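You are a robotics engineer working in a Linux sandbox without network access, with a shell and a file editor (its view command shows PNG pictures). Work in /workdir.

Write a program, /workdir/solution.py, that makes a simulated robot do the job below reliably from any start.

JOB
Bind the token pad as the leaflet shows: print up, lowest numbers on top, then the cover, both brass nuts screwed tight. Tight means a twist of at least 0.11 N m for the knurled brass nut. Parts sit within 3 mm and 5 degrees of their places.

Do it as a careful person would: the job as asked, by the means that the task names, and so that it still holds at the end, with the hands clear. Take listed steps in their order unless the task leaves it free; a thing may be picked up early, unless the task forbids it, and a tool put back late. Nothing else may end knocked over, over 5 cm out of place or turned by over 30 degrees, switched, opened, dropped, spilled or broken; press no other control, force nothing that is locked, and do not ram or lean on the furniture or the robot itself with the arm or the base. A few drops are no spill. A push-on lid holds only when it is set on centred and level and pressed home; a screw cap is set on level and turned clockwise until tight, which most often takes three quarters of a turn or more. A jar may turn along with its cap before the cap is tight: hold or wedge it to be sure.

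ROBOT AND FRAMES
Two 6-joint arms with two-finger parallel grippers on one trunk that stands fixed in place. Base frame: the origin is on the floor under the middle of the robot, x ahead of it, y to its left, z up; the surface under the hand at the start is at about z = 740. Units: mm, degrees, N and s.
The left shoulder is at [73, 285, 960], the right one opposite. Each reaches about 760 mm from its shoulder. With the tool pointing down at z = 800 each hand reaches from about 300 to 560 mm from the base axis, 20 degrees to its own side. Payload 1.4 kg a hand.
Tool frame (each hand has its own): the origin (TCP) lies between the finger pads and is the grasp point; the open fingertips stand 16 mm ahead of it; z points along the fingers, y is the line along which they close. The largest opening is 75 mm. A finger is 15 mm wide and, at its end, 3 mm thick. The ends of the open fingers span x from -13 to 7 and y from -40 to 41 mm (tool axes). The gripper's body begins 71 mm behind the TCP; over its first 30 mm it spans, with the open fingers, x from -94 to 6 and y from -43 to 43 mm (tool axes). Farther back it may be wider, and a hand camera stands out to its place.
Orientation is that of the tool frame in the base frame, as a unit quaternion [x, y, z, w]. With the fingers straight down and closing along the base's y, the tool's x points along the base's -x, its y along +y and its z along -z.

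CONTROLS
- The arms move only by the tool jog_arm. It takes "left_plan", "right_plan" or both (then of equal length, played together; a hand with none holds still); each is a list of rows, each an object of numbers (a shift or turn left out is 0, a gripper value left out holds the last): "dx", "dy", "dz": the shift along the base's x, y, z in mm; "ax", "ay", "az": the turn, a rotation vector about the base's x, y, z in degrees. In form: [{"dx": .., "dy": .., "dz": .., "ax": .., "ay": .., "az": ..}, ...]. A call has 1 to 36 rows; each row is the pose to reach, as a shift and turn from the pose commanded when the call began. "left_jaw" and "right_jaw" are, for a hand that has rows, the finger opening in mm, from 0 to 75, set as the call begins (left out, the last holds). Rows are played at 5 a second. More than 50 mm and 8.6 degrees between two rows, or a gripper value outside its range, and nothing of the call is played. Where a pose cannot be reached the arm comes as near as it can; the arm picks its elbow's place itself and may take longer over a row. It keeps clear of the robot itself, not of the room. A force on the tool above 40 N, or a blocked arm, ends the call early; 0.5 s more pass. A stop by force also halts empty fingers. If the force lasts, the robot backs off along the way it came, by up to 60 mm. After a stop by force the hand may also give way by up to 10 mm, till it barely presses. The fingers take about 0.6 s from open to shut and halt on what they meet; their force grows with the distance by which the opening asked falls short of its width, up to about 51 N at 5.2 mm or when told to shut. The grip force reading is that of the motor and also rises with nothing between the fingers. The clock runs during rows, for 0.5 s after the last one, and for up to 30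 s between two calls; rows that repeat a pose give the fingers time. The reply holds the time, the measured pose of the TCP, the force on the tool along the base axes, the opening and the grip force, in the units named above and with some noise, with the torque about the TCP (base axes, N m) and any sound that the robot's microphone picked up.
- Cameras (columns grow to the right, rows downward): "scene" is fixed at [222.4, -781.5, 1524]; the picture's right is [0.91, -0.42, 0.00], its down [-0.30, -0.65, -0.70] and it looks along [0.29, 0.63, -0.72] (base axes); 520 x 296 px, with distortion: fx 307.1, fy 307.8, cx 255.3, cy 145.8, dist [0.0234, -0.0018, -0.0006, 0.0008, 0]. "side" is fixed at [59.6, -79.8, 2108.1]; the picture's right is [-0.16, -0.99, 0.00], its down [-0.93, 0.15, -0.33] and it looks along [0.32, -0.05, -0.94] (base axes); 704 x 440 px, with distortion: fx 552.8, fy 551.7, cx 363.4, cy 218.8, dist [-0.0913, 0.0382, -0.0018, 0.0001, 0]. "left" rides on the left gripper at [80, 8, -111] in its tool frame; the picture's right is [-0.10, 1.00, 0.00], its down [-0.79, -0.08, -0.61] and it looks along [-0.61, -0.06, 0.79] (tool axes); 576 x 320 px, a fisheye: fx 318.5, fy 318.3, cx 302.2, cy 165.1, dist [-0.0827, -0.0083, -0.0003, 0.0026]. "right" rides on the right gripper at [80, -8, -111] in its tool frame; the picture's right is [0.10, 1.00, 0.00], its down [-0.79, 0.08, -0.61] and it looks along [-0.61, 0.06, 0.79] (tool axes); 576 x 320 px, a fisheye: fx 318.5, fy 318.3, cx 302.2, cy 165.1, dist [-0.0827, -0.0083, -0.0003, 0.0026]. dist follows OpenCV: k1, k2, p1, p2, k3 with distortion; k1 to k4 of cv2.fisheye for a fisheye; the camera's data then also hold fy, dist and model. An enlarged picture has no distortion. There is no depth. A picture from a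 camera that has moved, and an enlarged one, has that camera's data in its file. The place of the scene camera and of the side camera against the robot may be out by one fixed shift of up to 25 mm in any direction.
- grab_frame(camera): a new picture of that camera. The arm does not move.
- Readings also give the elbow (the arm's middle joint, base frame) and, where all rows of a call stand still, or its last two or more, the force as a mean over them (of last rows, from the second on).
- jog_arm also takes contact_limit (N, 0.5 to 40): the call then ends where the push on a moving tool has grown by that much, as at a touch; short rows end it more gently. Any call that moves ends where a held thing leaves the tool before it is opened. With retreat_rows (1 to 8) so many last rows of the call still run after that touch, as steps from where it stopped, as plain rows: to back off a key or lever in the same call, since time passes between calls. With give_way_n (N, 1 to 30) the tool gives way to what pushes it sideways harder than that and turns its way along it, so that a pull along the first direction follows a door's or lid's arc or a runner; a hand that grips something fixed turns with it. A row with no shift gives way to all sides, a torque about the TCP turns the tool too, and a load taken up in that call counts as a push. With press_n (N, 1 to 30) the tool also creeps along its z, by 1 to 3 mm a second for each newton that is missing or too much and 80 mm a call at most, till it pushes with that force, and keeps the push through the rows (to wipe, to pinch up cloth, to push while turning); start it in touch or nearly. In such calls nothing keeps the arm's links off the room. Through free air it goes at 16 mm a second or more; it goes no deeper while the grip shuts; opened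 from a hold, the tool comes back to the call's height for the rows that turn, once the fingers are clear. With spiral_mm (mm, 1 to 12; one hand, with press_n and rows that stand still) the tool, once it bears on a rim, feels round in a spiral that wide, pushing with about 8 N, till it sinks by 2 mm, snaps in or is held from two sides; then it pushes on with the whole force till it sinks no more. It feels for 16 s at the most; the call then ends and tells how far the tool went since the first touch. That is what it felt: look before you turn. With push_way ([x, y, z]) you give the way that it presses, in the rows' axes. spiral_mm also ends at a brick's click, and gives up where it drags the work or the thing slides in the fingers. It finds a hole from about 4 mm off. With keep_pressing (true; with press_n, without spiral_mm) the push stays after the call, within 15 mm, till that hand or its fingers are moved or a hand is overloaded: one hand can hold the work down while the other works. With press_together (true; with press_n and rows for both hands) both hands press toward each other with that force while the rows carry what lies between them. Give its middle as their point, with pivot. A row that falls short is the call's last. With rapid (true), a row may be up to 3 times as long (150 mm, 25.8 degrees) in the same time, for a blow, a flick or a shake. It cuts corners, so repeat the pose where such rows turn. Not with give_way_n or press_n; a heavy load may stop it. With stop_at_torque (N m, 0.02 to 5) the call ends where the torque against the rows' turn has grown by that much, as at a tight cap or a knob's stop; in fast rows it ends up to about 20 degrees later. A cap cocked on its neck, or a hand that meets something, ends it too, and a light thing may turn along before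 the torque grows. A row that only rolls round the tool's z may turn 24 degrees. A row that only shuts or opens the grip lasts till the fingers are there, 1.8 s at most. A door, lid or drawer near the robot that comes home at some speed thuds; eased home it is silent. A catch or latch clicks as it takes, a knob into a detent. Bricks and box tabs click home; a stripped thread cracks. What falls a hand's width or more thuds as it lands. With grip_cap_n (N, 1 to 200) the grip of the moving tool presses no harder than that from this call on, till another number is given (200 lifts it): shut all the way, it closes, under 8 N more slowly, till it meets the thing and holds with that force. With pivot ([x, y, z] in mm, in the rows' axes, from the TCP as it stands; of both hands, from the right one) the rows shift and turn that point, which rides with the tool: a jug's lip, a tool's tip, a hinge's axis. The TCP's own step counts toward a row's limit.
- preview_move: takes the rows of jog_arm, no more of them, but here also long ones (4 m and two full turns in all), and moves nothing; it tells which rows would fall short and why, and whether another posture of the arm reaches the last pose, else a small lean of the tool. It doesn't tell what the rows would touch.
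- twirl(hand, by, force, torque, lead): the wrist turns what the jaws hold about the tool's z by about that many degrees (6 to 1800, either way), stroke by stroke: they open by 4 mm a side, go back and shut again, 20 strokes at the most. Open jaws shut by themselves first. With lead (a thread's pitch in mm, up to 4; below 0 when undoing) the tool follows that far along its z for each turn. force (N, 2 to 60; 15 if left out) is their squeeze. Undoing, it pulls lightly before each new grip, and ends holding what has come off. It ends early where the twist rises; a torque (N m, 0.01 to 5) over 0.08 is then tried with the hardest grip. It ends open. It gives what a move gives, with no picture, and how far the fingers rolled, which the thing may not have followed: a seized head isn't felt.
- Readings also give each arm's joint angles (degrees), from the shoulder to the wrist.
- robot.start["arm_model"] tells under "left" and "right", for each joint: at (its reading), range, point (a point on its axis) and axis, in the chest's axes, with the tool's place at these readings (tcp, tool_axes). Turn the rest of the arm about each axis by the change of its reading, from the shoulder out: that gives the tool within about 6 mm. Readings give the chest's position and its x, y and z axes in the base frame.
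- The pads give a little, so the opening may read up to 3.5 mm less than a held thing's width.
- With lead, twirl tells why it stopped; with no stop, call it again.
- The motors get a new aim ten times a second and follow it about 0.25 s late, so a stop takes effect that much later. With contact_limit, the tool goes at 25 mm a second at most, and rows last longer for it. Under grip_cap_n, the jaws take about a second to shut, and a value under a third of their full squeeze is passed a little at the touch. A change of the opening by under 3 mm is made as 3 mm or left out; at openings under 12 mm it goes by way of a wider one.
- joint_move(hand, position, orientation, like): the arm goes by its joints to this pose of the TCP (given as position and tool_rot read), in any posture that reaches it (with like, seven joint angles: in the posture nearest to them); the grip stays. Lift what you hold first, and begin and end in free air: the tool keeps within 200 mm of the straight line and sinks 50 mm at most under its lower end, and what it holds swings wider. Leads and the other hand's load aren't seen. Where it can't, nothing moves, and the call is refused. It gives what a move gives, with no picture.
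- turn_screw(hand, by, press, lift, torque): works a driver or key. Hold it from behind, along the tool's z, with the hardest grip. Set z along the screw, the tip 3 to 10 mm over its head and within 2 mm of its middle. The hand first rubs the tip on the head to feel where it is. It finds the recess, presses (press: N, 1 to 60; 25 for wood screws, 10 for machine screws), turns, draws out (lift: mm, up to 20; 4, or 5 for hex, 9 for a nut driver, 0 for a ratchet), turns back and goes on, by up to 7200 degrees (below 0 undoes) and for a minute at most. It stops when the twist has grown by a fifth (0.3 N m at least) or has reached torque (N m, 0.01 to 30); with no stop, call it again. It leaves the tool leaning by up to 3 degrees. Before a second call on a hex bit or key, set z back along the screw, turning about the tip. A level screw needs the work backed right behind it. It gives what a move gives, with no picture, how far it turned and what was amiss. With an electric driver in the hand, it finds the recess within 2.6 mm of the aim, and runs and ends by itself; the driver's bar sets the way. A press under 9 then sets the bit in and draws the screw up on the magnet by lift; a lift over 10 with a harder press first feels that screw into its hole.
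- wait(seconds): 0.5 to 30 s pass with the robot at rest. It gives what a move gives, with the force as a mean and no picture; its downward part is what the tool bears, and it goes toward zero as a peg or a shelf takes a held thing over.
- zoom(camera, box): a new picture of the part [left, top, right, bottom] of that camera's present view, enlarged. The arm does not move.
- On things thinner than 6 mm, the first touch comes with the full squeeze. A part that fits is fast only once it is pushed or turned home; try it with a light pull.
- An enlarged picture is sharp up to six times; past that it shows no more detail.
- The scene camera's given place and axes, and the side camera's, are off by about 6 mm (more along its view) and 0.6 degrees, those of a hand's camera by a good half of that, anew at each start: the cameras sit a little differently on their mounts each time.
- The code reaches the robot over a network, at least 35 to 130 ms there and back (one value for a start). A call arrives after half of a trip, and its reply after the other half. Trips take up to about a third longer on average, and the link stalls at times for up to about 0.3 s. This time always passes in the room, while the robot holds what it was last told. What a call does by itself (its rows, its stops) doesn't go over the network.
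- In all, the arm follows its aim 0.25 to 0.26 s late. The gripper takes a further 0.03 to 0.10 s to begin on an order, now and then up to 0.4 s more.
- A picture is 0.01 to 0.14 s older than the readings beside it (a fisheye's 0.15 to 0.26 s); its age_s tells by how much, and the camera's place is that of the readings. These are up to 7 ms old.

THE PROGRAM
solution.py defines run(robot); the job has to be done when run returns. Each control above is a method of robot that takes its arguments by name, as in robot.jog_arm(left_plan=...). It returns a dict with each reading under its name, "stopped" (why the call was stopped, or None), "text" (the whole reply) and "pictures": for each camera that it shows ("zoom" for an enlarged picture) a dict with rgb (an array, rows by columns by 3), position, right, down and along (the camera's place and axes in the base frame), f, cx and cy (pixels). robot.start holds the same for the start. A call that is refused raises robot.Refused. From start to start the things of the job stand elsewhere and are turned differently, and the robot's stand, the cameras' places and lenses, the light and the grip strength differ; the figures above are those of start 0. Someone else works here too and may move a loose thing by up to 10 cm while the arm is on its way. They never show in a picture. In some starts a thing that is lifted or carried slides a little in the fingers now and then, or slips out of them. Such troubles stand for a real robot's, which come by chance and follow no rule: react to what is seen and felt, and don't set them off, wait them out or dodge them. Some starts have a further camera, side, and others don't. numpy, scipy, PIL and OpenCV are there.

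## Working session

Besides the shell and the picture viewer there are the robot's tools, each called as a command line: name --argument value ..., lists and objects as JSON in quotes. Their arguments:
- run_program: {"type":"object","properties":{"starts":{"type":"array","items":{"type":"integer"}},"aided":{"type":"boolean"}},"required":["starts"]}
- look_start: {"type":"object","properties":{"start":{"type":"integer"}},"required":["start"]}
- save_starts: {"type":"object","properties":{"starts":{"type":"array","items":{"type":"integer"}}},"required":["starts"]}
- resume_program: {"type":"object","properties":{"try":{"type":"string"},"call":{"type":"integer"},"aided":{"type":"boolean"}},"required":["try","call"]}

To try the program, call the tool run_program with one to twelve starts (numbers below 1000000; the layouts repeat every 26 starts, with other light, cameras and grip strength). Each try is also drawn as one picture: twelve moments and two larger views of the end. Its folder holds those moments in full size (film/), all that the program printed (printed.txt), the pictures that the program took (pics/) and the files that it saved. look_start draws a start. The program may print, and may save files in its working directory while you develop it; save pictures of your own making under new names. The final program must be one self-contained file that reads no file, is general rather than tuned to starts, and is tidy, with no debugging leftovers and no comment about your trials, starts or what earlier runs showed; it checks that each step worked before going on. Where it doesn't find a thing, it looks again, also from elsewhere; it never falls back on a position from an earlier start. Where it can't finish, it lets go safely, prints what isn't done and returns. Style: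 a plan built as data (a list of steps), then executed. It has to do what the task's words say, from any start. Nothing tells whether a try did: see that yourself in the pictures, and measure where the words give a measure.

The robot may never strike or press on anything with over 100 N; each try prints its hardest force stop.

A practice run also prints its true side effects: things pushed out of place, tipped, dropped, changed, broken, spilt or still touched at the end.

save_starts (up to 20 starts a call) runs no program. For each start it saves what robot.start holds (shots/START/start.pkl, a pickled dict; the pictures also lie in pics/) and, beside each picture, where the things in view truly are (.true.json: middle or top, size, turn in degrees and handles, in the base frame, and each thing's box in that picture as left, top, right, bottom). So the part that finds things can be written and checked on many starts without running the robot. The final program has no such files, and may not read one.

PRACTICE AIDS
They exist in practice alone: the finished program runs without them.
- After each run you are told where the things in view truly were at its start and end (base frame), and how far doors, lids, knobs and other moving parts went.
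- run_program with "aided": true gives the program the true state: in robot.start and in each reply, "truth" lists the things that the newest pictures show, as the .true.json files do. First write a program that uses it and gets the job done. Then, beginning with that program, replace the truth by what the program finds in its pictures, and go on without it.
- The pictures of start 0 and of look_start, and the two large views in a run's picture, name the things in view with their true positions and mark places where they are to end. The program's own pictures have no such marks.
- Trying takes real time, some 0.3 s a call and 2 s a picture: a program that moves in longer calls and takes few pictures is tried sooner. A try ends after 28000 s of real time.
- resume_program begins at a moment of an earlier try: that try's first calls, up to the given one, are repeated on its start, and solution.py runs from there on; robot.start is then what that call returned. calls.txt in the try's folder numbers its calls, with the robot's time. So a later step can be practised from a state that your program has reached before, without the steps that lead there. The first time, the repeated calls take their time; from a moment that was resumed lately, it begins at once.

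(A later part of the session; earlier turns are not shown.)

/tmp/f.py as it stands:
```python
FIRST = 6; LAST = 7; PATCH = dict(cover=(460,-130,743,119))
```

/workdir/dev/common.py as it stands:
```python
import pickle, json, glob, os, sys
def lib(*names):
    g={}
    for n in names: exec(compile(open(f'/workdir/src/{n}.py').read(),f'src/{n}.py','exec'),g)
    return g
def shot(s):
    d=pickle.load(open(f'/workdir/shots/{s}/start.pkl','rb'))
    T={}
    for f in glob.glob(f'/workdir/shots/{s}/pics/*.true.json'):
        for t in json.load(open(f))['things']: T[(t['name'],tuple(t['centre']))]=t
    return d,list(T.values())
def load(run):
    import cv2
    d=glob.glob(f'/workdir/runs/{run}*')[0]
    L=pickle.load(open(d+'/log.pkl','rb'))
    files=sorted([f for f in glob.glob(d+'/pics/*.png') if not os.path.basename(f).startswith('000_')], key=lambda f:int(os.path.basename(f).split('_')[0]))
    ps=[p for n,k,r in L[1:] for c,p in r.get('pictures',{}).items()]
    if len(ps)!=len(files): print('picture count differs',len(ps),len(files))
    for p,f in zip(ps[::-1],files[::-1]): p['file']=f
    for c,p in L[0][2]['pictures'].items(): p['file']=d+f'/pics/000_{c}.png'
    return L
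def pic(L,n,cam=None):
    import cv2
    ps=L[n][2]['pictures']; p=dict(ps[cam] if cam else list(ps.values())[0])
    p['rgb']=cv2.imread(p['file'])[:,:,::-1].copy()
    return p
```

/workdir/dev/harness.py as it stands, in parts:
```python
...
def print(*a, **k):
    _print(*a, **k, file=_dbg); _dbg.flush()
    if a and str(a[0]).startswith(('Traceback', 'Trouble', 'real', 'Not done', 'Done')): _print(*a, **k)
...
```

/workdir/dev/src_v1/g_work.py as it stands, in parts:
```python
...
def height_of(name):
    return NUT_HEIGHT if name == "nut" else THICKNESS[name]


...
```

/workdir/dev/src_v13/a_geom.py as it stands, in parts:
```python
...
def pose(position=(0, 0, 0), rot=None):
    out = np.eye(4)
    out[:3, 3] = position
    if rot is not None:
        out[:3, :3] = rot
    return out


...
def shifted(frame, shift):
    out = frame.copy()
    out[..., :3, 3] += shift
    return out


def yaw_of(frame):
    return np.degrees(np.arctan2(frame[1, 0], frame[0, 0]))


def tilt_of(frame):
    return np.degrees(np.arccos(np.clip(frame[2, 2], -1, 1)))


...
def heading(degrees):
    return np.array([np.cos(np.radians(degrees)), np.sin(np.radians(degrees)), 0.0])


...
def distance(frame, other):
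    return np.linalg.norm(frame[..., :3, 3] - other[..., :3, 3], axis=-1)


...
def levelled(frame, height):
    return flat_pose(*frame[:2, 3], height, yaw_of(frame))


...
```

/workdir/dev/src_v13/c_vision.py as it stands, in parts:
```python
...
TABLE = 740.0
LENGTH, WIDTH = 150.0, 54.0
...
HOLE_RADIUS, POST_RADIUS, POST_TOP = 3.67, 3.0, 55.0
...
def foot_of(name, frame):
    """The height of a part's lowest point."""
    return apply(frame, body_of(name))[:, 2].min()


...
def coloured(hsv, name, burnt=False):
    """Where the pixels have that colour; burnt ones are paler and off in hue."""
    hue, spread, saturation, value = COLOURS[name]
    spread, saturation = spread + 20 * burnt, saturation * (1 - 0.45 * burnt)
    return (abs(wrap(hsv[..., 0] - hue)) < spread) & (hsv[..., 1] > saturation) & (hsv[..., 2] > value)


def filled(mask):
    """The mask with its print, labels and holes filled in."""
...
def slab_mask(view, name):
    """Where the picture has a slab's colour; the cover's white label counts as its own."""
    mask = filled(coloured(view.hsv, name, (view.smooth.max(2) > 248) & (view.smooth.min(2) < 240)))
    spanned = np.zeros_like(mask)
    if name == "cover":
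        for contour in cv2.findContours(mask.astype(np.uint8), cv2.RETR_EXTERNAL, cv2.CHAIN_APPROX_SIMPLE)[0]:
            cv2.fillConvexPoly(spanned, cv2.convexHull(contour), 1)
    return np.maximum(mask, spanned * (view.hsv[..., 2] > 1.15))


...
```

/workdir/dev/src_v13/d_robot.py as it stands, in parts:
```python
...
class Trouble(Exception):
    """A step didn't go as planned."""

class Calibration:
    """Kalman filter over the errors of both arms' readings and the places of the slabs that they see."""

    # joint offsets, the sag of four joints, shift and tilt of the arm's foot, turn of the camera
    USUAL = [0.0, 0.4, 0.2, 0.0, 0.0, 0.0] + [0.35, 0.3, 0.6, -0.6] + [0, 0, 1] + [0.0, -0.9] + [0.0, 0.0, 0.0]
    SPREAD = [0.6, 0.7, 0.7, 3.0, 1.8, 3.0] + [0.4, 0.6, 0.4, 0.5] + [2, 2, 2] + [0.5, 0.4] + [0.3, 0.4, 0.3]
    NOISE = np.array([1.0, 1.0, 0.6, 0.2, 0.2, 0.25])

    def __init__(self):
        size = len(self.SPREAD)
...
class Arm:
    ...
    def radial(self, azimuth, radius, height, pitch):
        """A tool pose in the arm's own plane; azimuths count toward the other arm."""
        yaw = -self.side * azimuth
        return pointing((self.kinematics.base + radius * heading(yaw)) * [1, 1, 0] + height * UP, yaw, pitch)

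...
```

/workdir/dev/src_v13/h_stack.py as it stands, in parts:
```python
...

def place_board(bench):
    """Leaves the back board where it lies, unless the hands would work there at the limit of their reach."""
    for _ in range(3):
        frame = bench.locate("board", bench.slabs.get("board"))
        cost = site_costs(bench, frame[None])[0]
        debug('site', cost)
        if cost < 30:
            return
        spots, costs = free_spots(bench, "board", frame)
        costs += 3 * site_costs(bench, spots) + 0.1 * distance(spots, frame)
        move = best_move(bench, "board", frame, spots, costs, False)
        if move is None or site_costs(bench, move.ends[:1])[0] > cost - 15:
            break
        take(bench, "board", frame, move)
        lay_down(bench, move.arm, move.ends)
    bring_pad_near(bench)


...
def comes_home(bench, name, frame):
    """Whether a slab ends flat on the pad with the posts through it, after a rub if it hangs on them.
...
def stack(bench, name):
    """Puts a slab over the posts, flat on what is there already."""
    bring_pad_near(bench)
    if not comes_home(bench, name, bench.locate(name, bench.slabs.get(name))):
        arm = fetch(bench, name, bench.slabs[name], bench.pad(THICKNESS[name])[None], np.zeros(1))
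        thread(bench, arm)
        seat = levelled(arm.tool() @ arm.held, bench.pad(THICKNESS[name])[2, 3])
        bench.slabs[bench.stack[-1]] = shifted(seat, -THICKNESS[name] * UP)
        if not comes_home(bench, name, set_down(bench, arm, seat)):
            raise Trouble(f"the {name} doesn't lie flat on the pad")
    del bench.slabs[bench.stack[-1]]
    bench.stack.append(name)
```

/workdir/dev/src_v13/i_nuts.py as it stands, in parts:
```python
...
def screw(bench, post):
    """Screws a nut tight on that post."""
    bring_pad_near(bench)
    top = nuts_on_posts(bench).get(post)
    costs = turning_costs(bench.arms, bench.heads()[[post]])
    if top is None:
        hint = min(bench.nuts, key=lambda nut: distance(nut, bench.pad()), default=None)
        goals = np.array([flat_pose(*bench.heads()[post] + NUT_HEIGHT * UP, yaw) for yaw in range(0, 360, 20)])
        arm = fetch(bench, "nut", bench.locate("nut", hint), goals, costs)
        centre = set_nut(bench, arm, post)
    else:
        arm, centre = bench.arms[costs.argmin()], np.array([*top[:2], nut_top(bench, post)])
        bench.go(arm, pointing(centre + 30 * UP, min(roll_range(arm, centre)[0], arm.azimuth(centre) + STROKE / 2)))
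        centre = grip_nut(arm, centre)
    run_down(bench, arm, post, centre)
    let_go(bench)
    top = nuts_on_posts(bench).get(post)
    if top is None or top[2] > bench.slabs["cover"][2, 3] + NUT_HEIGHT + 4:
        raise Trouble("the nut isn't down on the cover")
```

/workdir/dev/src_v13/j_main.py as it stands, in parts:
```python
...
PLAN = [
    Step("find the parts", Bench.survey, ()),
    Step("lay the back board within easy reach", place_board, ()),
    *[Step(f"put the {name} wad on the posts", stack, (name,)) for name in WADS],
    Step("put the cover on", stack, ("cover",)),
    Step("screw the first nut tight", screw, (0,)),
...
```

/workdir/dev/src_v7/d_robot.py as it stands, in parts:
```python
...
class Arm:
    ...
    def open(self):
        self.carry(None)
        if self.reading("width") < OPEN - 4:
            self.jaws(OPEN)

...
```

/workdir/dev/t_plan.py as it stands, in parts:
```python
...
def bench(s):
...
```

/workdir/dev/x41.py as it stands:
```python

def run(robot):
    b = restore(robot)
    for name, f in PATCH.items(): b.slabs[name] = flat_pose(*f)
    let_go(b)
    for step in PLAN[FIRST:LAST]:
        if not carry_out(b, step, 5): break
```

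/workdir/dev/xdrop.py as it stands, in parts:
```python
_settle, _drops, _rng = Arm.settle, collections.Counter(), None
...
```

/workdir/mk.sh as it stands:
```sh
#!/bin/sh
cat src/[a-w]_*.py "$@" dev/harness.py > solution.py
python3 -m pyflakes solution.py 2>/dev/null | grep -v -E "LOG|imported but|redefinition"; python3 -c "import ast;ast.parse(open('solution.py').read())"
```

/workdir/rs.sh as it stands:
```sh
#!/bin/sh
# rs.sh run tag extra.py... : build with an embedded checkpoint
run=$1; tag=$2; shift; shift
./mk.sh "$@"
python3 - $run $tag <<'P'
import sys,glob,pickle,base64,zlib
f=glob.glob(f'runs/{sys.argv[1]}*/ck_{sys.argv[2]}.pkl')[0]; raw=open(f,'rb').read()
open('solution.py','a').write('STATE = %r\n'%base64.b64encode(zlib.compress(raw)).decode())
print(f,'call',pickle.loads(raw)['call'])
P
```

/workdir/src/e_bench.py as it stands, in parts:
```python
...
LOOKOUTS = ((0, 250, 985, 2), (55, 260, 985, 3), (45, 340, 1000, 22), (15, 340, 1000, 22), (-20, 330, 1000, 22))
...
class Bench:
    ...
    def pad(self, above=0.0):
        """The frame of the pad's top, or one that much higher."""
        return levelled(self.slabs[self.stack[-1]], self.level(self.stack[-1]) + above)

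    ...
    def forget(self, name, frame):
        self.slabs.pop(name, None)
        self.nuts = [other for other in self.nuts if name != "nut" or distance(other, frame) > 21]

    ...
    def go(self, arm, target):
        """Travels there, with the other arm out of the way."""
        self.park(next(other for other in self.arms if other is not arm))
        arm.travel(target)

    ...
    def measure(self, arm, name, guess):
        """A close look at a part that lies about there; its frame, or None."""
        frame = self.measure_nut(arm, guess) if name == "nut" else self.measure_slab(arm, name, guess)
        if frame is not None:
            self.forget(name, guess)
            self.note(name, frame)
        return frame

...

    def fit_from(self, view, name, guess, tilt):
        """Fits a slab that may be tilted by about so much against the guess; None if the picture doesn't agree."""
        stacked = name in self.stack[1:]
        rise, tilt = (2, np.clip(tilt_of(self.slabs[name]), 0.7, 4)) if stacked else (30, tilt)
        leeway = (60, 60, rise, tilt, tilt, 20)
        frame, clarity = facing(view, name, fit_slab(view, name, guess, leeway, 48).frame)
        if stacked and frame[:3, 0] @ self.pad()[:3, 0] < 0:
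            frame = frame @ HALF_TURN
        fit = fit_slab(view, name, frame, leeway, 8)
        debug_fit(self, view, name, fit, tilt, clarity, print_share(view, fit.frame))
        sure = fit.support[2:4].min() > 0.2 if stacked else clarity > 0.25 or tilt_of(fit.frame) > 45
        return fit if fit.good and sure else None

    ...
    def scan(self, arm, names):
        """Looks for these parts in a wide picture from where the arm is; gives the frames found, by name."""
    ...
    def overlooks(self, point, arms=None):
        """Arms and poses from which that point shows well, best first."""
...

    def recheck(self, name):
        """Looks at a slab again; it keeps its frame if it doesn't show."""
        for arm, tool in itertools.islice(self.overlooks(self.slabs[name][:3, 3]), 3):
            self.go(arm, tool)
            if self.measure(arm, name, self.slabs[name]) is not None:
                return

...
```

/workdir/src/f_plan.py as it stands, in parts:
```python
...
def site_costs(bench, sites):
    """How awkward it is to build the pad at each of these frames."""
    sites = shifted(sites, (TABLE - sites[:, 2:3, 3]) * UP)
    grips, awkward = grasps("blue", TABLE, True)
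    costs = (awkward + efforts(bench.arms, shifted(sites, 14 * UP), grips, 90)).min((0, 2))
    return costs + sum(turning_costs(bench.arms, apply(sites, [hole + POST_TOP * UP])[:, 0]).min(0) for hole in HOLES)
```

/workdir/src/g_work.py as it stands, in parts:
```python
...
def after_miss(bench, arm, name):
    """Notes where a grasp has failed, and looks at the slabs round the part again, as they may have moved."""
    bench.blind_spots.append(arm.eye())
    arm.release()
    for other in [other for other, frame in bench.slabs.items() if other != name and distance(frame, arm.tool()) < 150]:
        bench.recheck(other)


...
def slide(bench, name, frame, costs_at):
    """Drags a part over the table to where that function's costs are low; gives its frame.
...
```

```bash
cd /workdir && for r in 090 091; do echo == $r; grep -v -E " cal |cover False|settle|round|pink False" runs/$r*/dbg.txt | cut -c1-150 | head -42; done
```

```text
== 090
3 fit cover True [0.   0.25 0.84 1.   0.19 0.12] [ 499.08 -100.24  779.22] 112.93 tilt 47.77 [20.  0.  0.]
51 fit cover True [0.17 1.   0.07 1.   0.19 0.  ] [ 663.34 -157.15  830.23] -112.81 tilt 60.59 [20.    0.28  0.02]
51 fit cover True [0.08 1.   0.07 1.   0.12 0.  ] [ 667.12 -155.34  827.51] -113.08 tilt 60.68 [20.    0.5   0.02]
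Trouble: the cover is nowhere to be seen
82 fit cover True [0.04 1.   0.93 0.09 0.   0.  ] [ 663.91 -159.44  831.86] -111.97 tilt 62.93 [20.    0.5   0.02]
Trouble: the cover is nowhere to be seen
114 fit cover True [0.08 1.   0.09 1.   0.06 0.  ] [ 661.75 -160.75  831.32] -109.39 tilt 59.69 [20.    0.5   0.02]
114 fit cover True [0.08 1.   0.07 1.   0.25 0.  ] [ 664.58 -158.92  829.3 ] -110.07 tilt 59.83 [20.    0.5   0.02]
Trouble: the cover is nowhere to be seen
Trouble: the cover is nowhere to be seen
176 fit cover True [0.08 1.   0.09 1.   0.19 0.  ] [ 663.   -159.4   830.41] -110.21 tilt 59.93 [20.    0.5   0.02]
176 fit cover True [0.04 1.   0.89 0.07 0.12 0.  ] [ 668.23 -154.78  829.66] -114.5 tilt 63.6 [20.    0.5   0.02]
Trouble: the cover is nowhere to be seen
real 223 calls 179
== 091
3 fit cover True [1.   0.   0.98 0.09 0.38 0.25] [ 466.71 -106.09  779.07] -87.21 tilt 44.38 [20.    0.17  0.04]
3 fit cover True [0.58 0.   1.   0.05 0.38 0.06] [ 470.01 -106.12  752.89] -86.39 tilt 18.32 [20.    0.28  0.1 ]
3 fit cover True [0.   1.   0.05 1.   0.   0.19] [ 475.32 -105.54  763.44] 92.84 tilt 42.58 [20.    0.33  0.04]
3 fit cover True [1.   0.   0.84 0.2  0.38 0.69] [ 466.16 -106.23  769.56] -88.02 tilt 101.42 [20.    0.69  0.06]
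12 fit cover True [0.   1.   0.95 0.11 0.12 0.38] [ 467.27 -105.94  777.05] 90.07 tilt 68.69 [20.    0.    0.08]
12 fit cover True [0.75 0.67 0.89 0.34 0.25 0.19] [ 471.13 -106.15  768.2 ] 92.06 tilt 79.22 [20.    0.03  0.08]
20 fit cover True [0.88 0.83 0.98 0.25 0.31 0.5 ] [ 467.57 -106.38  766.39] -87.94 tilt 100.98 [20.    0.89  0.03]
20 seat cover [-3.65 -3.6 ] 100.976359209962 False
22 at grasp [ 2.07  0.38  2.71  0.12 -0.16  0.2 ] [-0.9  0.4  0.3]
25 shut [ 0.73  0.04 -4.91  0.36  0.06  0.54] 2.0 23.5
30 lowered [-0.27  0.33  0.07 -0.   -0.04  0.07] [-0.9  0.3  1.2]
37 fit cover True [1. 1. 1. 1. 1. 1.] [ 369.51 -145.01  743.64] -79.63 tilt 0.27 [6.   1.   0.01]
41 fit cover True [1.   1.   1.   1.   1.   0.94] [ 368.   -144.96  742.56] -79.57 tilt 0.2 [6.   1.   0.01]
44 fit cover True [0.67 0.   1.   0.61 0.19 1.  ] [ 368.45 -145.61  742.38] -79.34 tilt 0.3 [6.   0.82 0.02]
47 at grasp [-0.06  0.33  0.39 -0.05  0.14 -0.02] [ 0.2 -0.4  1.8]
48 STOPPED stopped in row 1 (left hand): the held thing left the tool; the commanded pose is now the measured one
49 shut [ 2.61 -2.47  2.98 -0.85 -0.5   0.17] 0.0 43.6
55 fit pink True [1.   1.   1.   1.   0.56 0.75] [ 464.84 -121.85  783.76] 94.45 tilt 0.58 [0.7  0.47 0.16]
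Trouble: the fingers haven't got the cover
58 fit cover True [0.46 1.   0.89 1.   1.   0.75] [ 385.   -154.85  743.02] -58.38 tilt 0.12 [6.   1.   0.01]
58 seat cover [-43.7  -43.74] 0.11635290473794585 False
61 fit cover True [1.   1.   0.98 1.   1.   1.  ] [ 384.43 -153.18  742.9 ] -58.27 tilt 0.38 [6.   1.   0.01]
64 fit cover True [1.   1.   0.98 0.91 0.94 1.  ] [ 384.5  -153.49  742.81] -58.21 tilt 0.32 [6.   1.   0.01]
65 at grasp [ 0.3  -0.28  0.35 -0.11  0.01 -0.14] [-0.8  1.4  1.8]
66 shut [-0.18 -0.97  0.18 -0.33  0.15 -0.08] 53.7 16.6
70 fit cover True [1.   0.58 0.84 0.52 0.88 1.  ] [ 393.05 -155.97  820.  ] -48.33 tilt 0.39 []
70 inhand [ 6.23  5.89 -0.24  0.11 -0.08  0.18]
74 lowered [-0.38 -0.57 -0.51 -0.17  0.3   0.  ] [-0.7  0.3  0.9]
78 fit cover True [0.  1.  0.5 0.5 1.  0. ] [ 304.21 -146.12  742.55] 139.9 tilt 0.55 [6.  1.  0.1]
78 move cover True right 14 grip [ 0.   0.  12.5] 360 0 to [ 464.86 -121.85  786.7 ] 94 stance 0
81 fit cover True [1. 1. 1. 1. 1. 1.] [ 305.53 -147.17  743.64] 139.93 tilt 0.17 [6.  1.  0.1]
84 fit cover True [1.   1.   1.   1.   0.88 1.  ] [ 305.43 -146.58  743.23] 139.95 tilt 0.2 [6.   1.   0.11]
85 at grasp [ 0.71  0.4   0.96  0.21 -0.03  0.08] [ 0.1 -0.6  4.1]
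86 shut [ 1.31  0.01  0.84  0.2  -0.38  0.24] 53.0 17.0
91 fit cover True [1.   1.   0.73 0.66 0.88 0.81] [ 302.71 -148.17  820.58] 140.07 tilt 0.6 []
91 inhand [ 0.32 -0.98  0.32  0.02 -0.1   0.02]
94 fit cover True [1.   1.   0.73 0.64 0.81 0.69] [ 346.18 -129.56  840.62] 94.61 tilt 0.69 []
94 inhand [-0.41 -0.23 -0.1   0.06  0.07 -0.02]
96 posts 104.08068136934267 [10.44  5.66  0.13]
99 close [-0.36 -0.57 -0.  ] [29.08 -0.38  0.36] [-0.35  0.15 -0.92]
104 fit cover True [1.   1.   0.75 0.68 0.81 0.75] [ 474.62 -114.48  802.33] 102.04 tilt 0.19 []
104 inhand [ 0.03  0.39 -0.28  0.08 -0.14  0.04]
```

```bash
cd /workdir/dev && python3 v2.py 090_start128 4 0.5 1 1-24; grep -E "^([0-9]|1[0-9]|2[0-4]) fit" ../runs/090*/dbg.txt | awk '{print $1}' | uniq -c
```

```text
      9 3
     10 7
      7 12
      1 16
      9 20
      9 22
```

View /workdir/dev/t.png

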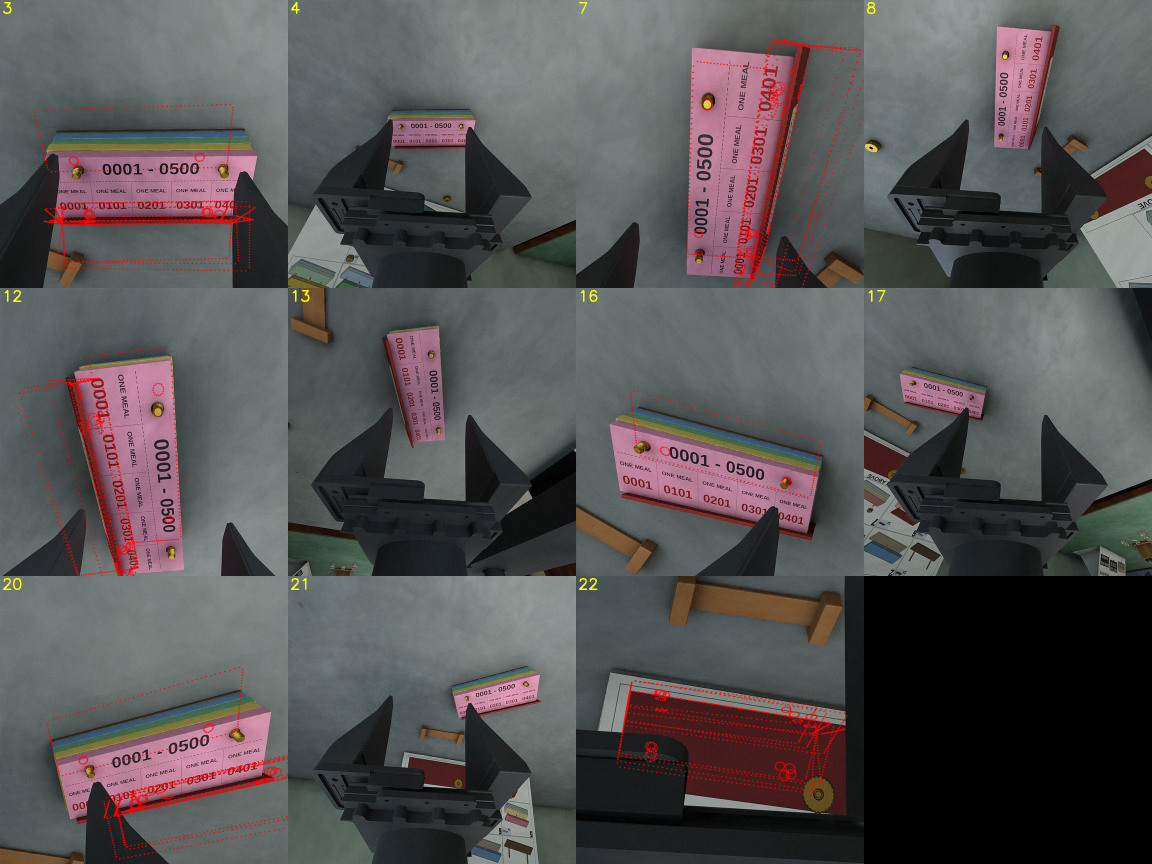

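```bash
cd /workdir && python3 - <<'P'
from dev.sub import sub
s=open('src/e_bench.py').read()
i=s.index('    def recheck(self, name):')
s=s[:i]+'''    def look_over(self, name, guess, count, aside=0):
        """Looks for a part from so many places over the guess, or over a point aside of it; its frame, or None."""
        for arm, tool in itertools.islice(self.overlooks(guess[:3, 3] + aside), count):
            self.go(arm, tool)
            frame = self.measure(arm, name, guess)
            frame = self.scan(arm, [name]).get(name) if frame is None else frame
            if frame is not None:
                return frame
        return None

    def search(self, name, hint):
        """What one look after the other finds: where the part was seen last, all over the table, behind the pad."""
        if hint is not None:
            yield self.look_over(name, hint, 5)
            if name not in self.stack:
                self.forget(name, hint)
        for arm, lookout in itertools.product(self.arms, LOOKOUTS):
            self.go(arm, arm.radial(*lookout))
            yield self.scan(arm, [name]).get(name)
        for yaw in () if name in self.stack else (90, 270, 0, 180):
            beside = self.pad() @ pose(heading(yaw) * [LENGTH / 2 + 12, WIDTH / 2 + 12, 0])
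            yield self.look_over(name, levelled(beside, TABLE + height_of(name)), 3, 35 * heading(yaw_of(beside) + yaw))

    def locate(self, name, hint):
        """A part's present frame."""
        frame = next((frame for frame in self.search(name, hint) if frame is not None), None)
        if frame is None:
            raise Trouble(f"the {name} is nowhere to be seen")
        return frame
'''
open('src/e_bench.py','w').write(s)
sub('src/g_work.py',('bench.recheck(other)','bench.look_over(other, bench.slabs[other], 3)'))
P
./rs.sh 089_start128 pink5 dev/x41.py /tmp/f.py
```

```text
runs/089_start128/ck_pink5.pkl call 359
```

resume_program --try "089_start128" --call 405

```text
start 128: the program ran to its end; ended at 1371 s after 410 calls; force stops 0; side effects: none; picture: runs/092_start128/film.png
truly, at the start (base frame, mm): back board middle [498.0, -142.0, 767.0], turned -93.0 degrees; blue token wad middle [523.0, 46.0, 745.0], turned -15.0 degrees; green token wad middle [316.0, -178.0, 745.0], turned 153.0 degrees; yellow token wad middle [271.0, -7.0, 745.0], turned 85.0 degrees; pink token wad middle [526.0, -451.0, 745.0], turned -103.0 degrees; red pad cover middle [621.0, -182.0, 755.0], turned -89.0 degrees; knurled brass nut middle [681.0, 51.0, 745.0], turned -55.0 degrees; knurled brass nut middle [305.0, -348.0, 745.0], turned 10.0 degrees
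truly, at the end (base frame, mm): back board middle [468.0, -120.0, 767.0], turned 119.0 degrees; blue token wad middle [469.0, -119.0, 749.0], turned 119.0 degrees; green token wad middle [469.0, -119.0, 759.0], turned 119.0 degrees; yellow token wad middle [469.0, -120.0, 769.0], turned 119.0 degrees; pink token wad middle [469.0, -119.0, 779.0], turned 119.0 degrees; red pad cover middle [496.0, -97.0, 766.0], turned 119.0 degrees; knurled brass nut middle [681.0, 51.0, 745.0], turned -55.0 degrees; knurled brass nut middle [305.0, -348.0, 745.0], turned 10.0 degrees; cover rest middle [621.0, -182.0, 747.0], turned -89.0 degrees; leaflet middle [815.0, -64.0, 873.0], turned -92.0 degrees
Trouble: the cover is nowhere to be seen
Trouble: the cover is nowhere to be seen
Trouble: the cover is nowhere to be seen
Trouble: the cover is nowhere to be seen
Trouble: the cover isn't where it was
real 527 calls 410
```

```bash
cd /workdir && for r in 092; do echo == $r; grep -v -E " cal |cover False|settle|round|pink False" runs/$r*/dbg.txt | cut -c1-150 | head -36; done
```

```text
== 092
3 fit cover True [0.25 0.08 0.86 1.   0.06 0.  ] [ 510.52 -111.86  773.8 ] 124.9 tilt 47.47 [20.    0.    0.01]
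33 fit cover True [0.17 0.04 0.8  0.55 0.   0.  ] [444.15 -81.72 797.84] -60.94 tilt 3.82 [20.    0.06  0.14]
52 fit cover True [0.04 1.   0.95 0.09 0.   0.  ] [ 666.1 -159.1  830.8] -111.63 tilt 62.85 [20.    0.5   0.02]
62 fit cover True [0.42 0.04 0.11 0.98 0.06 0.19] [495.64 -98.31 767.68] 118.55 tilt 42.46 [20.    0.19  0.16]
108 fit cover True [1.   0.04 0.66 0.02 0.   0.19] [ 708.66 -182.8   809.43] -72.21 tilt 61.87 [20.    0.68  0.02]
Trouble: the cover is nowhere to be seen
146 fit cover True [1.   0.08 0.07 0.93 0.   0.  ] [ 663.96 -160.25  831.92] 68.8 tilt 62.72 [20.    0.    0.02]
200 fit cover True [1.   0.   0.52 0.91 0.   0.62] [ 692.89 -160.76  819.76] -91.72 tilt 59.91 [20.    0.9   0.02]
200 fit cover True [1.   0.04 0.77 0.02 0.   0.12] [ 716.21 -191.91  804.48] -67.1 tilt 63.02 [20.    0.25  0.02]
208 fit cover True [0.04 0.5  0.07 1.   0.06 0.06] [ 704.89 -178.12  814.71] -96.18 tilt 58.13 [20.    0.14  0.02]
Trouble: the cover is nowhere to be seen
266 travel miss [-0.22  0.56 -5.17  0.68  0.73  0.21]
293 fit cover True [0.   1.   0.89 0.5  0.   0.  ] [ 692.91 -160.47  819.23] 88.28 tilt 60.01 [20.    0.    0.02]
Trouble: the cover is nowhere to be seen
385 fit cover True [1.   0.   0.52 0.91 0.   0.31] [ 692.77 -160.74  819.14] -91.63 tilt 59.86 [20.    0.39  0.02]
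385 fit cover True [1.   0.   0.52 0.91 0.   0.31] [ 692.77 -160.74  819.14] -91.63 tilt 59.87 [20.    0.44  0.02]
392 fit cover True [0.   1.   0.09 1.   0.   0.06] [ 703.91 -178.67  816.57] -96.38 tilt 57.97 [20.    0.17  0.03]
393 fit cover True [0.04 0.58 0.07 1.   0.06 0.06] [ 705.23 -177.81  814.95] -95.98 tilt 58.02 [20.    0.44  0.03]
393 fit cover True [0.04 0.58 0.07 1.   0.06 0.  ] [ 705.5  -177.52  814.6 ] -95.93 tilt 58.16 [20.    0.17  0.03]
Trouble: the cover is nowhere to be seen
401 fit cover True [0.   0.88 1.   0.16 0.19 0.25] [443.99 -95.69 812.7 ] 120.71 tilt 4.87 [20.    0.92  0.16]
405 fit cover True [0.   1.   1.   0.59 0.31 0.25] [ 491.76 -148.88  752.52] 118.11 tilt 4.92 [6.   0.72 0.17]
405 fit cover True [0.   1.   1.   0.59 0.31 0.19] [ 491.82 -148.96  752.48] 118.11 tilt 4.89 [20.    0.69  0.17]
405 fit cover True [0.   0.88 0.23 1.   0.25 0.25] [ 458.31 -107.48  799.29] 120.49 tilt 3.58 [20.    0.89  0.15]
405 fit cover True [0.   1.   1.   0.59 0.12 0.31] [ 491.41 -148.34  752.7 ] 118.07 tilt 5.13 [20.    0.69  0.17]
405 fit cover True [0.   1.   1.   0.59 0.31 0.19] [ 491.89 -149.07  752.45] 118.12 tilt 4.84 [20.    0.72  0.17]
405 fit cover True [0.   1.   1.   0.59 0.25 0.12] [ 491.86 -149.02  752.44] 118.12 tilt 4.88 [20.    0.72  0.17]
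405 fit cover True [0.   1.   1.   0.59 0.25 0.19] [ 491.88 -149.03  752.39] 118.11 tilt 4.91 [20.    0.69  0.17]
405 seat cover [-29.56 -38.38] 4.918717736071237 False
405 move cover True right 0 grip [ 0.  0. 11.] 180 0 to [ 468.3  -119.59  786.7 ] 119 stance 0
Trouble: the cover isn't where it was
real 527 calls 410
```

```bash
cd /workdir/dev && python3 v2.py 092_start128 5 0.4 1 54-100 401 405
```

```text
(no output)
```

View /workdir/dev/t.png

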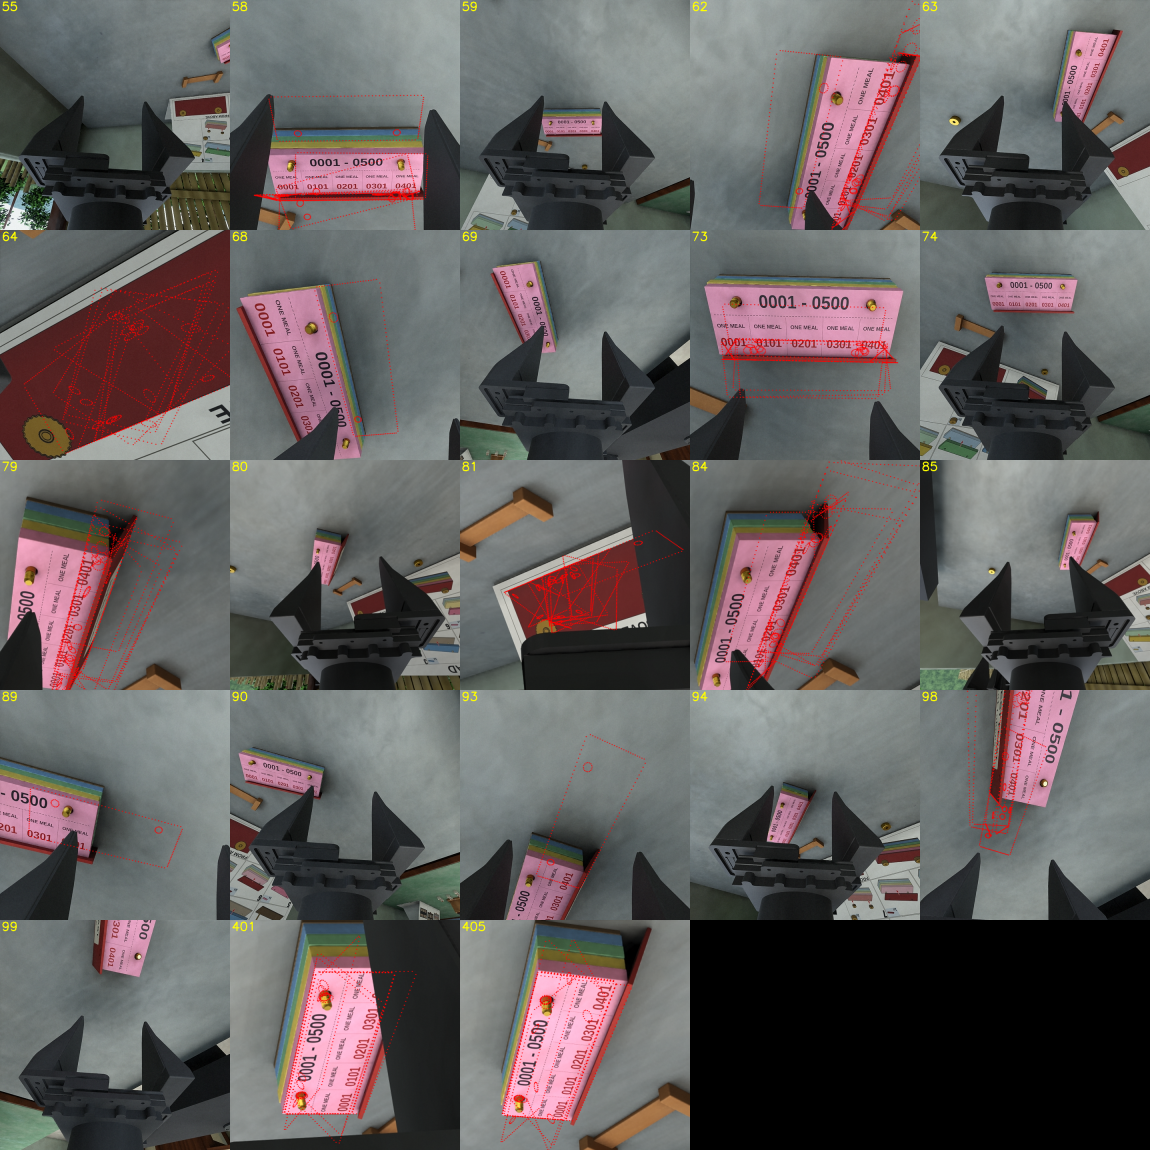

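```bash
cd /workdir && python3 - <<'P'
from dev.sub import sub
s=open('src/e_bench.py').read()
i=s.index('    def look_over(self, name')
s=s[:i]+'''    def look_over(self, name, guess, count):
        """Looks for a part from so many places over the guess; gives its frame, or None."""
        for arm, tool in itertools.islice(self.overlooks(guess[:3, 3]), count):
            self.go(arm, tool)
            frame = self.measure(arm, name, guess)
            frame = self.scan(arm, [name]).get(name) if frame is None else frame
            if frame is not None:
                return frame
        return None

    def locate(self, name, hint):
        """A part's present frame: where it was seen last, or else wherever it is."""
        frame = None if hint is None else self.look_over(name, hint, 5)
        if frame is not None:
            return frame
        if hint is not None and name not in self.stack:
            self.forget(name, hint)
        for arm, lookout in itertools.product(self.arms, LOOKOUTS):
            self.go(arm, arm.radial(*lookout))
            frame = self.scan(arm, [name]).get(name)
            if frame is not None:
                return frame
        raise Unseen(f"the {name} is nowhere to be seen")
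'''
open('src/e_bench.py','w').write(s)
sub('src/d_robot.py',('''class Calibration:
''','''class Unseen(Trouble):
    """A part doesn't show from anywhere."""


class Calibration:
'''))
sub('src/c_vision.py',('''    mask = filled(coloured(view.hsv, name, (view.smooth.max(2) > 248) & (view.smooth.min(2) < 240)))
''','''    burnt = (view.smooth.max(2) > 248) & (view.smooth.min(2) < 240) & (name not in ("board", "cover"))
    mask = filled(coloured(view.hsv, name, burnt))
'''))
sub('src/h_stack.py',('''def place_board(bench):
''','''def find_loose(bench, name, hint):
    """A loose part's frame. One that doesn't show may be behind the pad, which is then dragged nearer."""
    try:
        return bench.locate(name, hint)
    except Unseen:
        pad = bench.locate(bench.stack[-1], bench.pad())
    nearer = shifted(pad, -70 * np.sign(pad[0, 1]) * pad[:3, 1])
    slide(bench, bench.stack[-1], pad, lambda ends: site_costs(bench, ends) + 3 * distance(ends, nearer))
    return bench.locate(name, levelled(pad, TABLE + height_of(name)))


def place_board(bench):
'''),('comes_home(bench, name, bench.locate(name, bench.slabs.get(name))):','comes_home(bench, name, find_loose(bench, name, bench.slabs.get(name))):'))
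sub('src/i_nuts.py',('bench.locate("nut", hint), goals','find_loose(bench, "nut", hint), goals'))
P
./rs.sh 089_start128 pink5 dev/x41.py /tmp/f.py
```

```text
runs/089_start128/ck_pink5.pkl call 359
```

resume_program --try "089_start128" --call 405

```text
start 128: the program ran to its end; ended at 1020 s after 225 calls; force stops 0; side effects: none; picture: runs/093_start128/film.png
truly, at the start (base frame, mm): back board middle [498.0, -142.0, 767.0], turned -93.0 degrees; blue token wad middle [523.0, 46.0, 745.0], turned -15.0 degrees; green token wad middle [316.0, -178.0, 745.0], turned 153.0 degrees; yellow token wad middle [271.0, -7.0, 745.0], turned 85.0 degrees; pink token wad middle [526.0, -451.0, 745.0], turned -103.0 degrees; red pad cover middle [621.0, -182.0, 755.0], turned -89.0 degrees; knurled brass nut middle [681.0, 51.0, 745.0], turned -55.0 degrees; knurled brass nut middle [305.0, -348.0, 745.0], turned 10.0 degrees
truly, at the end (base frame, mm): back board middle [407.0, -130.0, 767.0], turned 139.0 degrees; blue token wad middle [407.0, -130.0, 749.0], turned 139.0 degrees; green token wad middle [407.0, -130.0, 759.0], turned 139.0 degrees; yellow token wad middle [407.0, -131.0, 769.0], turned 139.0 degrees; pink token wad middle [407.0, -130.0, 779.0], turned 139.0 degrees; red pad cover middle [407.0, -131.0, 785.0], turned 139.0 degrees; knurled brass nut middle [681.0, 51.0, 745.0], turned -55.0 degrees; knurled brass nut middle [305.0, -348.0, 745.0], turned 10.0 degrees; cover rest middle [621.0, -182.0, 747.0], turned -89.0 degrees
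Trouble: the cover is nowhere to be seen
real 330 calls 225
```

```bash
cd /workdir && for r in 093; do echo == $r; grep -v -E " cal |cover False|settle|round|pink False" runs/$r*/dbg.txt | cut -c1-150 | head -30; done
```

```text
== 093
51 fit cover True [0.   1.   0.73 0.93 0.81 0.44] [ 650.3  -180.22  839.29] -92.21 tilt 59.62 [20.    0.62  0.03]
51 seat cover [66.96 67.56] 59.61917790695556 False
51 slide cover right 18 grip [20.  0. 16.] 0 by [ 42.29 -15.39   0.  ] [ 0.34 36.83]
55 rub [ 2.55  0.05 -3.84  0.21 -0.93  0.01] [-0.1 -0.4  0.4]
56 drag [ 42.29 -15.39 -14.  ] [ 45.3  -14.84 -16.46] [-2.2 -0.6  0.2]
61 fit cover True [1.   0.12 0.16 1.   0.   0.19] [ 682.33 -181.33  817.34] -101.08 tilt 54.18 [20.    0.64  0.03]
100 fit cover True [0.04 1.   0.91 0.07 0.   0.  ] [ 670.36 -158.08  828.38] -110.87 tilt 62.63 [20.    0.25  0.02]
Trouble: the cover is nowhere to be seen
131 fit cover True [0.08 1.   0.11 1.   0.06 0.  ] [ 661.87 -160.38  831.36] -109.87 tilt 59.78 [20.    0.39  0.02]
137 fit pink True [1.   0.42 1.   0.98 0.75 0.62] [ 468.2  -119.56  783.87] 119.19 tilt 0.92 [0.7  0.53 0.16]
137 slide pink right 61 grip [20.  0. 16.] 0 by [-65.78 -23.94   0.  ] [ 70.67 136.91]
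141 rub [ 0.93  1.   -2.11  0.52 -0.36  0.21] [ 0.1 -1.9 11.8]
146 drag [-65.78 -23.94  -0.  ] [-38.4  -11.17   0.46] [ 5.   0.6 10. ]
152 fit pink True [1.   0.79 0.98 1.   0.69 0.75] [ 406.73 -133.07  783.92] 139.35 tilt 0.32 [0.7  0.56 0.16]
155 fit cover True [0.25 0.88 1.   0.98 1.   1.  ] [501.65 -95.04 742.96] 126.26 tilt 0.5 [6.   1.   0.11]
155 seat cover [-43.76 -43.45] 0.5027720001536159 False
155 move cover True right 10 grip [ 2.02 -0.   13.81] 180 16 to [ 406.73 -133.07  786.7 ] 139 stance 0
158 fit cover True [1. 1. 1. 1. 1. 1.] [501.93 -94.95 742.51] 126.23 tilt 0.05 [6.   1.   0.11]
161 fit cover True [1.   1.   1.   1.   1.   0.94] [501.99 -94.89 742.68] 126.21 tilt 0.03 [6.   1.   0.12]
162 at grasp [-0.03 -0.4   0.64  0.03  0.25  0.18] [-0.5  0.1  2.5]
163 shut [-0.83 -1.39  0.89 -0.12  0.45  0.14] 53.0 16.5
167 fit cover True [1.   1.   0.7  0.77 0.94 0.94] [497.64 -96.43 819.85] 126.35 tilt 0.59 []
167 inhand [0.56 1.99 0.32 0.04 0.08 0.17]
170 fit cover True [1.   0.96 0.7  0.8  1.   0.94] [449.59 -71.61 844.68] 138.9 tilt 0.87 []
170 inhand [-0.2   0.15 -0.    0.   -0.06 -0.09]
172 posts 104.08757004703118 [0.77 0.76 0.13]
175 close [-0.06 -0.75 -0.  ] [ 9.6 29.4 -0.4] [ 0.19 -0.51 -0.84]
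182 fit cover True [1.   1.   0.7  0.8  1.   0.94] [ 407.1  -133.17  802.73] 139.57 tilt 0.13 []
182 inhand [0.19 0.08 0.01 0.01 0.05 0.11]
185 fit cover True [1.   1.   0.68 0.8  0.56 0.25] [ 407.29 -132.93  792.1 ] 139.56 tilt 0.13 []
```

```bash
cd /workdir && python3 - <<'P'
from dev.sub import sub
sub('src/e_bench.py',('''    def fit_from(self, view, name, guess, tilt):
''','''    def is_borne(self, name, frame):
        """Whether anything could bear a slab at this frame; the leaflet's pictures of the parts hang in the air."""
        by_pad = self.stack[-1] in self.slabs and distance(frame, self.pad()) < 100
        return foot_of(name, frame) - TABLE < (POST_TOP + 8 if by_pad or tilt_of(frame) < 25 else 13)

    def fit_from(self, view, name, guess, tilt):
'''),('return fit if fit.good and sure else None','return fit if fit.good and sure and self.is_borne(name, fit.frame) else None'))
P
cat runs/083*/dbg.txt runs/089*/dbg.txt | grep " fit .* True" | python3 -c "
import sys,re
import numpy as np
for l in sys.stdin:
    m=re.findall(r'\[([^\]]*)\]',l)
    s,p,e=[np.array(x.split(),float) for x in m[:3]]
    t=float(l.split('tilt')[1].split()[0])
    if len(e) and s.sum()>3.3 and (t>12 or p[2]>800): print(l[:140].rstrip())
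" | awk '{k=$1 $3} k!=p{print} {p=k}' | head -30; cat dev/xdrop.py drop.sh
```

```text
413 fit cover True [0.96 1.   0.95 0.34 0.62 0.44] [497.42 -96.82 766.77] 119.13 tilt 70.82 [20.    0.58  0.08]
422 fit cover True [1.   0.88 0.98 0.48 0.5  0.38] [ 467.84 -106.11  765.96] -87.99 tilt 100.89 [20.    0.81  0.05]
432 fit cover True [1.   0.96 0.98 0.18 0.38 0.5 ] [ 467.84 -106.1   765.99] -88.0 tilt 100.65 [6.   0.81 0.06]
442 fit cover True [1.   0.96 0.98 0.32 0.5  0.38] [ 468.16 -105.99  766.2 ] -88.08 tilt 100.25 [6.   0.81 0.05]
452 fit cover True [1.   0.96 0.98 0.27 0.62 0.62] [ 468.22 -106.02  766.69] -88.12 tilt 100.04 [6.   0.72 0.04]
462 fit cover True [1.   0.96 0.98 0.23 0.44 0.69] [ 468.58 -106.06  766.49] -88.14 tilt 99.76 [6.   0.61 0.04]
472 fit cover True [1.   0.96 0.98 0.32 0.38 0.56] [ 468.44 -105.98  766.19] -88.16 tilt 99.49 [6.   0.53 0.05]
482 fit cover True [1.   0.96 0.98 0.23 0.44 0.69] [ 468.65 -105.63  766.4 ] -88.23 tilt 99.37 [6.   0.61 0.05]
492 fit cover True [1.   0.96 0.98 0.34 0.62 0.81] [ 468.53 -106.05  766.43] -88.27 tilt 99.11 [6.   0.81 0.05]
502 fit cover True [1.   0.96 0.98 0.32 0.44 0.5 ] [ 468.64 -106.03  766.26] -88.3 tilt 98.87 [6.   0.64 0.05]
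512 fit cover True [1.   0.96 0.98 0.3  0.62 0.62] [ 468.67 -106.14  766.47] -88.35 tilt 98.71 [6.   0.56 0.04]


_settle, _drops, _rng = Arm.settle, collections.Counter(), None
def _dropping(self, target, points, tolerance, tries=10):
    global _rng
    if _rng is None:
        _rng = np.random.default_rng(int(abs(self.link.robot.start['left_position'][0]) * 10) + SEED)
    if not self.part or _drops[self.part] >= DROPS.get(self.part, 0):
        return _settle(self, target, points, tolerance, tries)
    _drops[self.part] += 1
    _settle(self, target, points, tolerance, 1)
    u = _rng.random()
    shift = np.zeros(3) if u < 0.25 else np.array([*_rng.normal(0, 8, 2), _rng.uniform(0, 15)]) if u < 0.65 else np.array([*_rng.uniform(-45, 45, 2), 15])
    if shift.any(): self.straight(shifted(self.tool(), shift), 8)
    local = (self.tool() @ self.held)[:3, :3].T @ shift
    name = self.part
    self.link.call('jog_arm', **{f'{self.hand}_plan': [{}] * 6, f'{self.hand}_jaw': 75.0})
    self.link.call('jog_arm', **{f'{self.hand}_plan': [{'dz': 25}, {'dz': 50}, {'dz': 50}]})
    r = self.link.robot.grab_frame(camera='scene')
    T = {t['name']: t for t in r['truth']}
    B = T.get('back board')
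    for t in r['truth']:
        if name in t['name'] and 'rest' not in t['name'] and B:
            debug('DROP', name, local.round(), '->', (turn(UP, -B['yaw']) @ (np.array(t['centre']) - B['centre'])).round() + [0, 0, 27], 'yaw', round(wrap(t['yaw'] - B['yaw'])), 'tilt', t['tilt'])
    self.straight(self.tool())
Arm.settle = _dropping
#!/bin/sh
# drop.sh run tag name dx,dy,dz step
printf "\nNAME, SHIFT, GO = '$3', ($4), $5\n" > dev/xp.py
./rs.sh $1 $2 dev/xp.py dev/x22.py
```

```bash
cd /workdir/dev && python3 - <<'P'
from v2 import *
L=load('089_start128'); r=L[413][2]
F=[r['view']['pose']@f for n,f in r['fits']]; F=min(F,key=lambda f:abs(tilt_of(f)-70.82))
open('/tmp/f.py','w').write('''FIRST = 6; LAST = 7; PATCH = {}
_fl, _n = find_loose, []
def find_loose(bench, name, hint):
    if _n: return _fl(bench, name, hint)
    _n.append(1); bench.slabs[name] = np.array(%r); return bench.slabs[name]
'''%F.tolist())
P
cd ..; ./rs.sh 089_start128 pink5 dev/x41.py /tmp/f.py
```

```text
runs/089_start128/ck_pink5.pkl call 359
```

resume_program --try "089_start128" --call 405

```text
start 128: the program ran to its end; ended at 731 s after 57 calls; force stops 0; side effects: none; picture: runs/094_start128/film.png
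truly, at the start (base frame, mm): back board middle [498.0, -142.0, 767.0], turned -93.0 degrees; blue token wad middle [523.0, 46.0, 745.0], turned -15.0 degrees; green token wad middle [316.0, -178.0, 745.0], turned 153.0 degrees; yellow token wad middle [271.0, -7.0, 745.0], turned 85.0 degrees; pink token wad middle [526.0, -451.0, 745.0], turned -103.0 degrees; red pad cover middle [621.0, -182.0, 755.0], turned -89.0 degrees; knurled brass nut middle [681.0, 51.0, 745.0], turned -55.0 degrees; knurled brass nut middle [305.0, -348.0, 745.0], turned 10.0 degrees
truly, at the end (base frame, mm): back board middle [468.0, -120.0, 767.0], turned 119.0 degrees; blue token wad middle [469.0, -119.0, 749.0], turned 119.0 degrees; green token wad middle [469.0, -119.0, 759.0], turned 119.0 degrees; yellow token wad middle [469.0, -120.0, 769.0], turned 119.0 degrees; pink token wad middle [469.0, -119.0, 779.0], turned 119.0 degrees; red pad cover middle [469.0, -120.0, 785.0], turned 119.0 degrees; knurled brass nut middle [681.0, 51.0, 745.0], turned -55.0 degrees; knurled brass nut middle [305.0, -348.0, 745.0], turned 10.0 degrees; cover rest middle [621.0, -182.0, 747.0], turned -89.0 degrees; leaflet middle [815.0, -64.0, 873.0], turned -92.0 degrees
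real 92 calls 57
```

```bash
cd /workdir && for r in 094; do echo == $r; grep -v -E " cal |fit cover False|settle|round|pink False" runs/$r*/dbg.txt | cut -c1-150 | head -22; done
```

```text
== 094
0 seat cover [-3.87 -3.87] 70.82078154497404 False
0 move cover False right 21 grip [ 0.   0.  12.5] 180 0 to [ 340. -150.  743.] -60 stance 71
2 at grasp [ 0.55  0.33  0.19  0.15 -0.32 -0.06] [0.7 0.3 0.4]
3 shut [ 0.26  0.53 -1.59  0.33 -0.02  0.1 ] 2.0 23.2
8 lowered [ 0.29  0.14  3.72  0.1  -0.05 -0.07] [0.  0.3 3.1]
15 fit cover True [1.   1.   1.   1.   1.   0.88] [ 321.76 -173.47  743.37] 139.88 tilt 0.27 [6.   1.   0.11]
15 move cover True right 0 grip [ 0.   0.  12.5] 180 0 to [ 468.3  -119.59  786.7 ] 119 stance 0
18 fit cover True [1.   1.   1.   1.   1.   0.94] [ 321.98 -173.54  742.89] 139.85 tilt 0.16 [6.   1.   0.11]
22 fit cover True [1.   1.   1.   1.   1.   0.75] [ 322.06 -173.64  742.81] 139.83 tilt 0.15 [6.   1.   0.11]
23 at grasp [ 0.82 -0.51  0.84  0.14  0.03 -0.07] [-0.8  0.3  2. ]
24 shut [-1.36 -2.    0.8  -0.13  0.26  0.2 ] 53.0 15.9
28 fit cover True [0.92 1.   0.57 0.75 0.88 1.  ] [ 318.8  -175.29  819.87] 139.7 tilt 0.11 []
28 inhand [ 0.96  3.07 -0.08 -0.05  0.03 -0.03]
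31 fit cover True [0.92 1.   0.59 0.75 0.88 1.  ] [ 381.26 -188.37  841.25] 119.25 tilt 0.64 []
31 inhand [-0.45  0.05  0.21  0.17  0.01  0.13]
33 posts 104.45410079488752 [-0.41 -0.81  0.76]
36 close [ 0.5   0.47 -0.  ] [18.59 20.13 -0.64] [-0.1  -0.32 -0.94]
42 fit cover True [0.88 1.   0.61 0.75 0.88 0.88] [ 467.81 -119.11  802.59] 119.19 tilt 0.1 []
42 inhand [ 0.57 -0.03 -0.38 -0.17  0.14 -0.05]
45 fit cover True [0.67 1.   0.59 0.75 0.75 0.56] [ 468.53 -119.8   793.  ] 119.25 tilt 0.2 []
45 inhand [-0.1  -0.03  0.03 -0.05  0.1   0.06]
45 RESULT cover PASS [5.66 5.93] [-0.7  0.   1.5]
```

```bash
cd /workdir && cp -r src dev/src_v14 && python3 - <<'P'
from dev.sub import sub
sub('dev/xdrop.py',("np.zeros(3) if u < 0.25 else np.array([*_rng.normal(0, 8, 2), _rng.uniform(0, 15)]) if u < 0.65 else np.array([*_rng.uniform(-45, 45, 2), 15])",
"np.array([*_rng.normal(0, 8, 2), _rng.uniform(0, 20)]) if u < 0.3 else np.array([*_rng.uniform(-50, 50, 2), _rng.uniform(14, 35)])"))
P
cat > /tmp/f.py <<'P'
SEED = 5; DROPS = dict(green=1, pink=2, cover=2, nut=2)
del PLAN[8]
P
./mk.sh dev/xdrop.py /tmp/f.py
```

```text
(no output)
```

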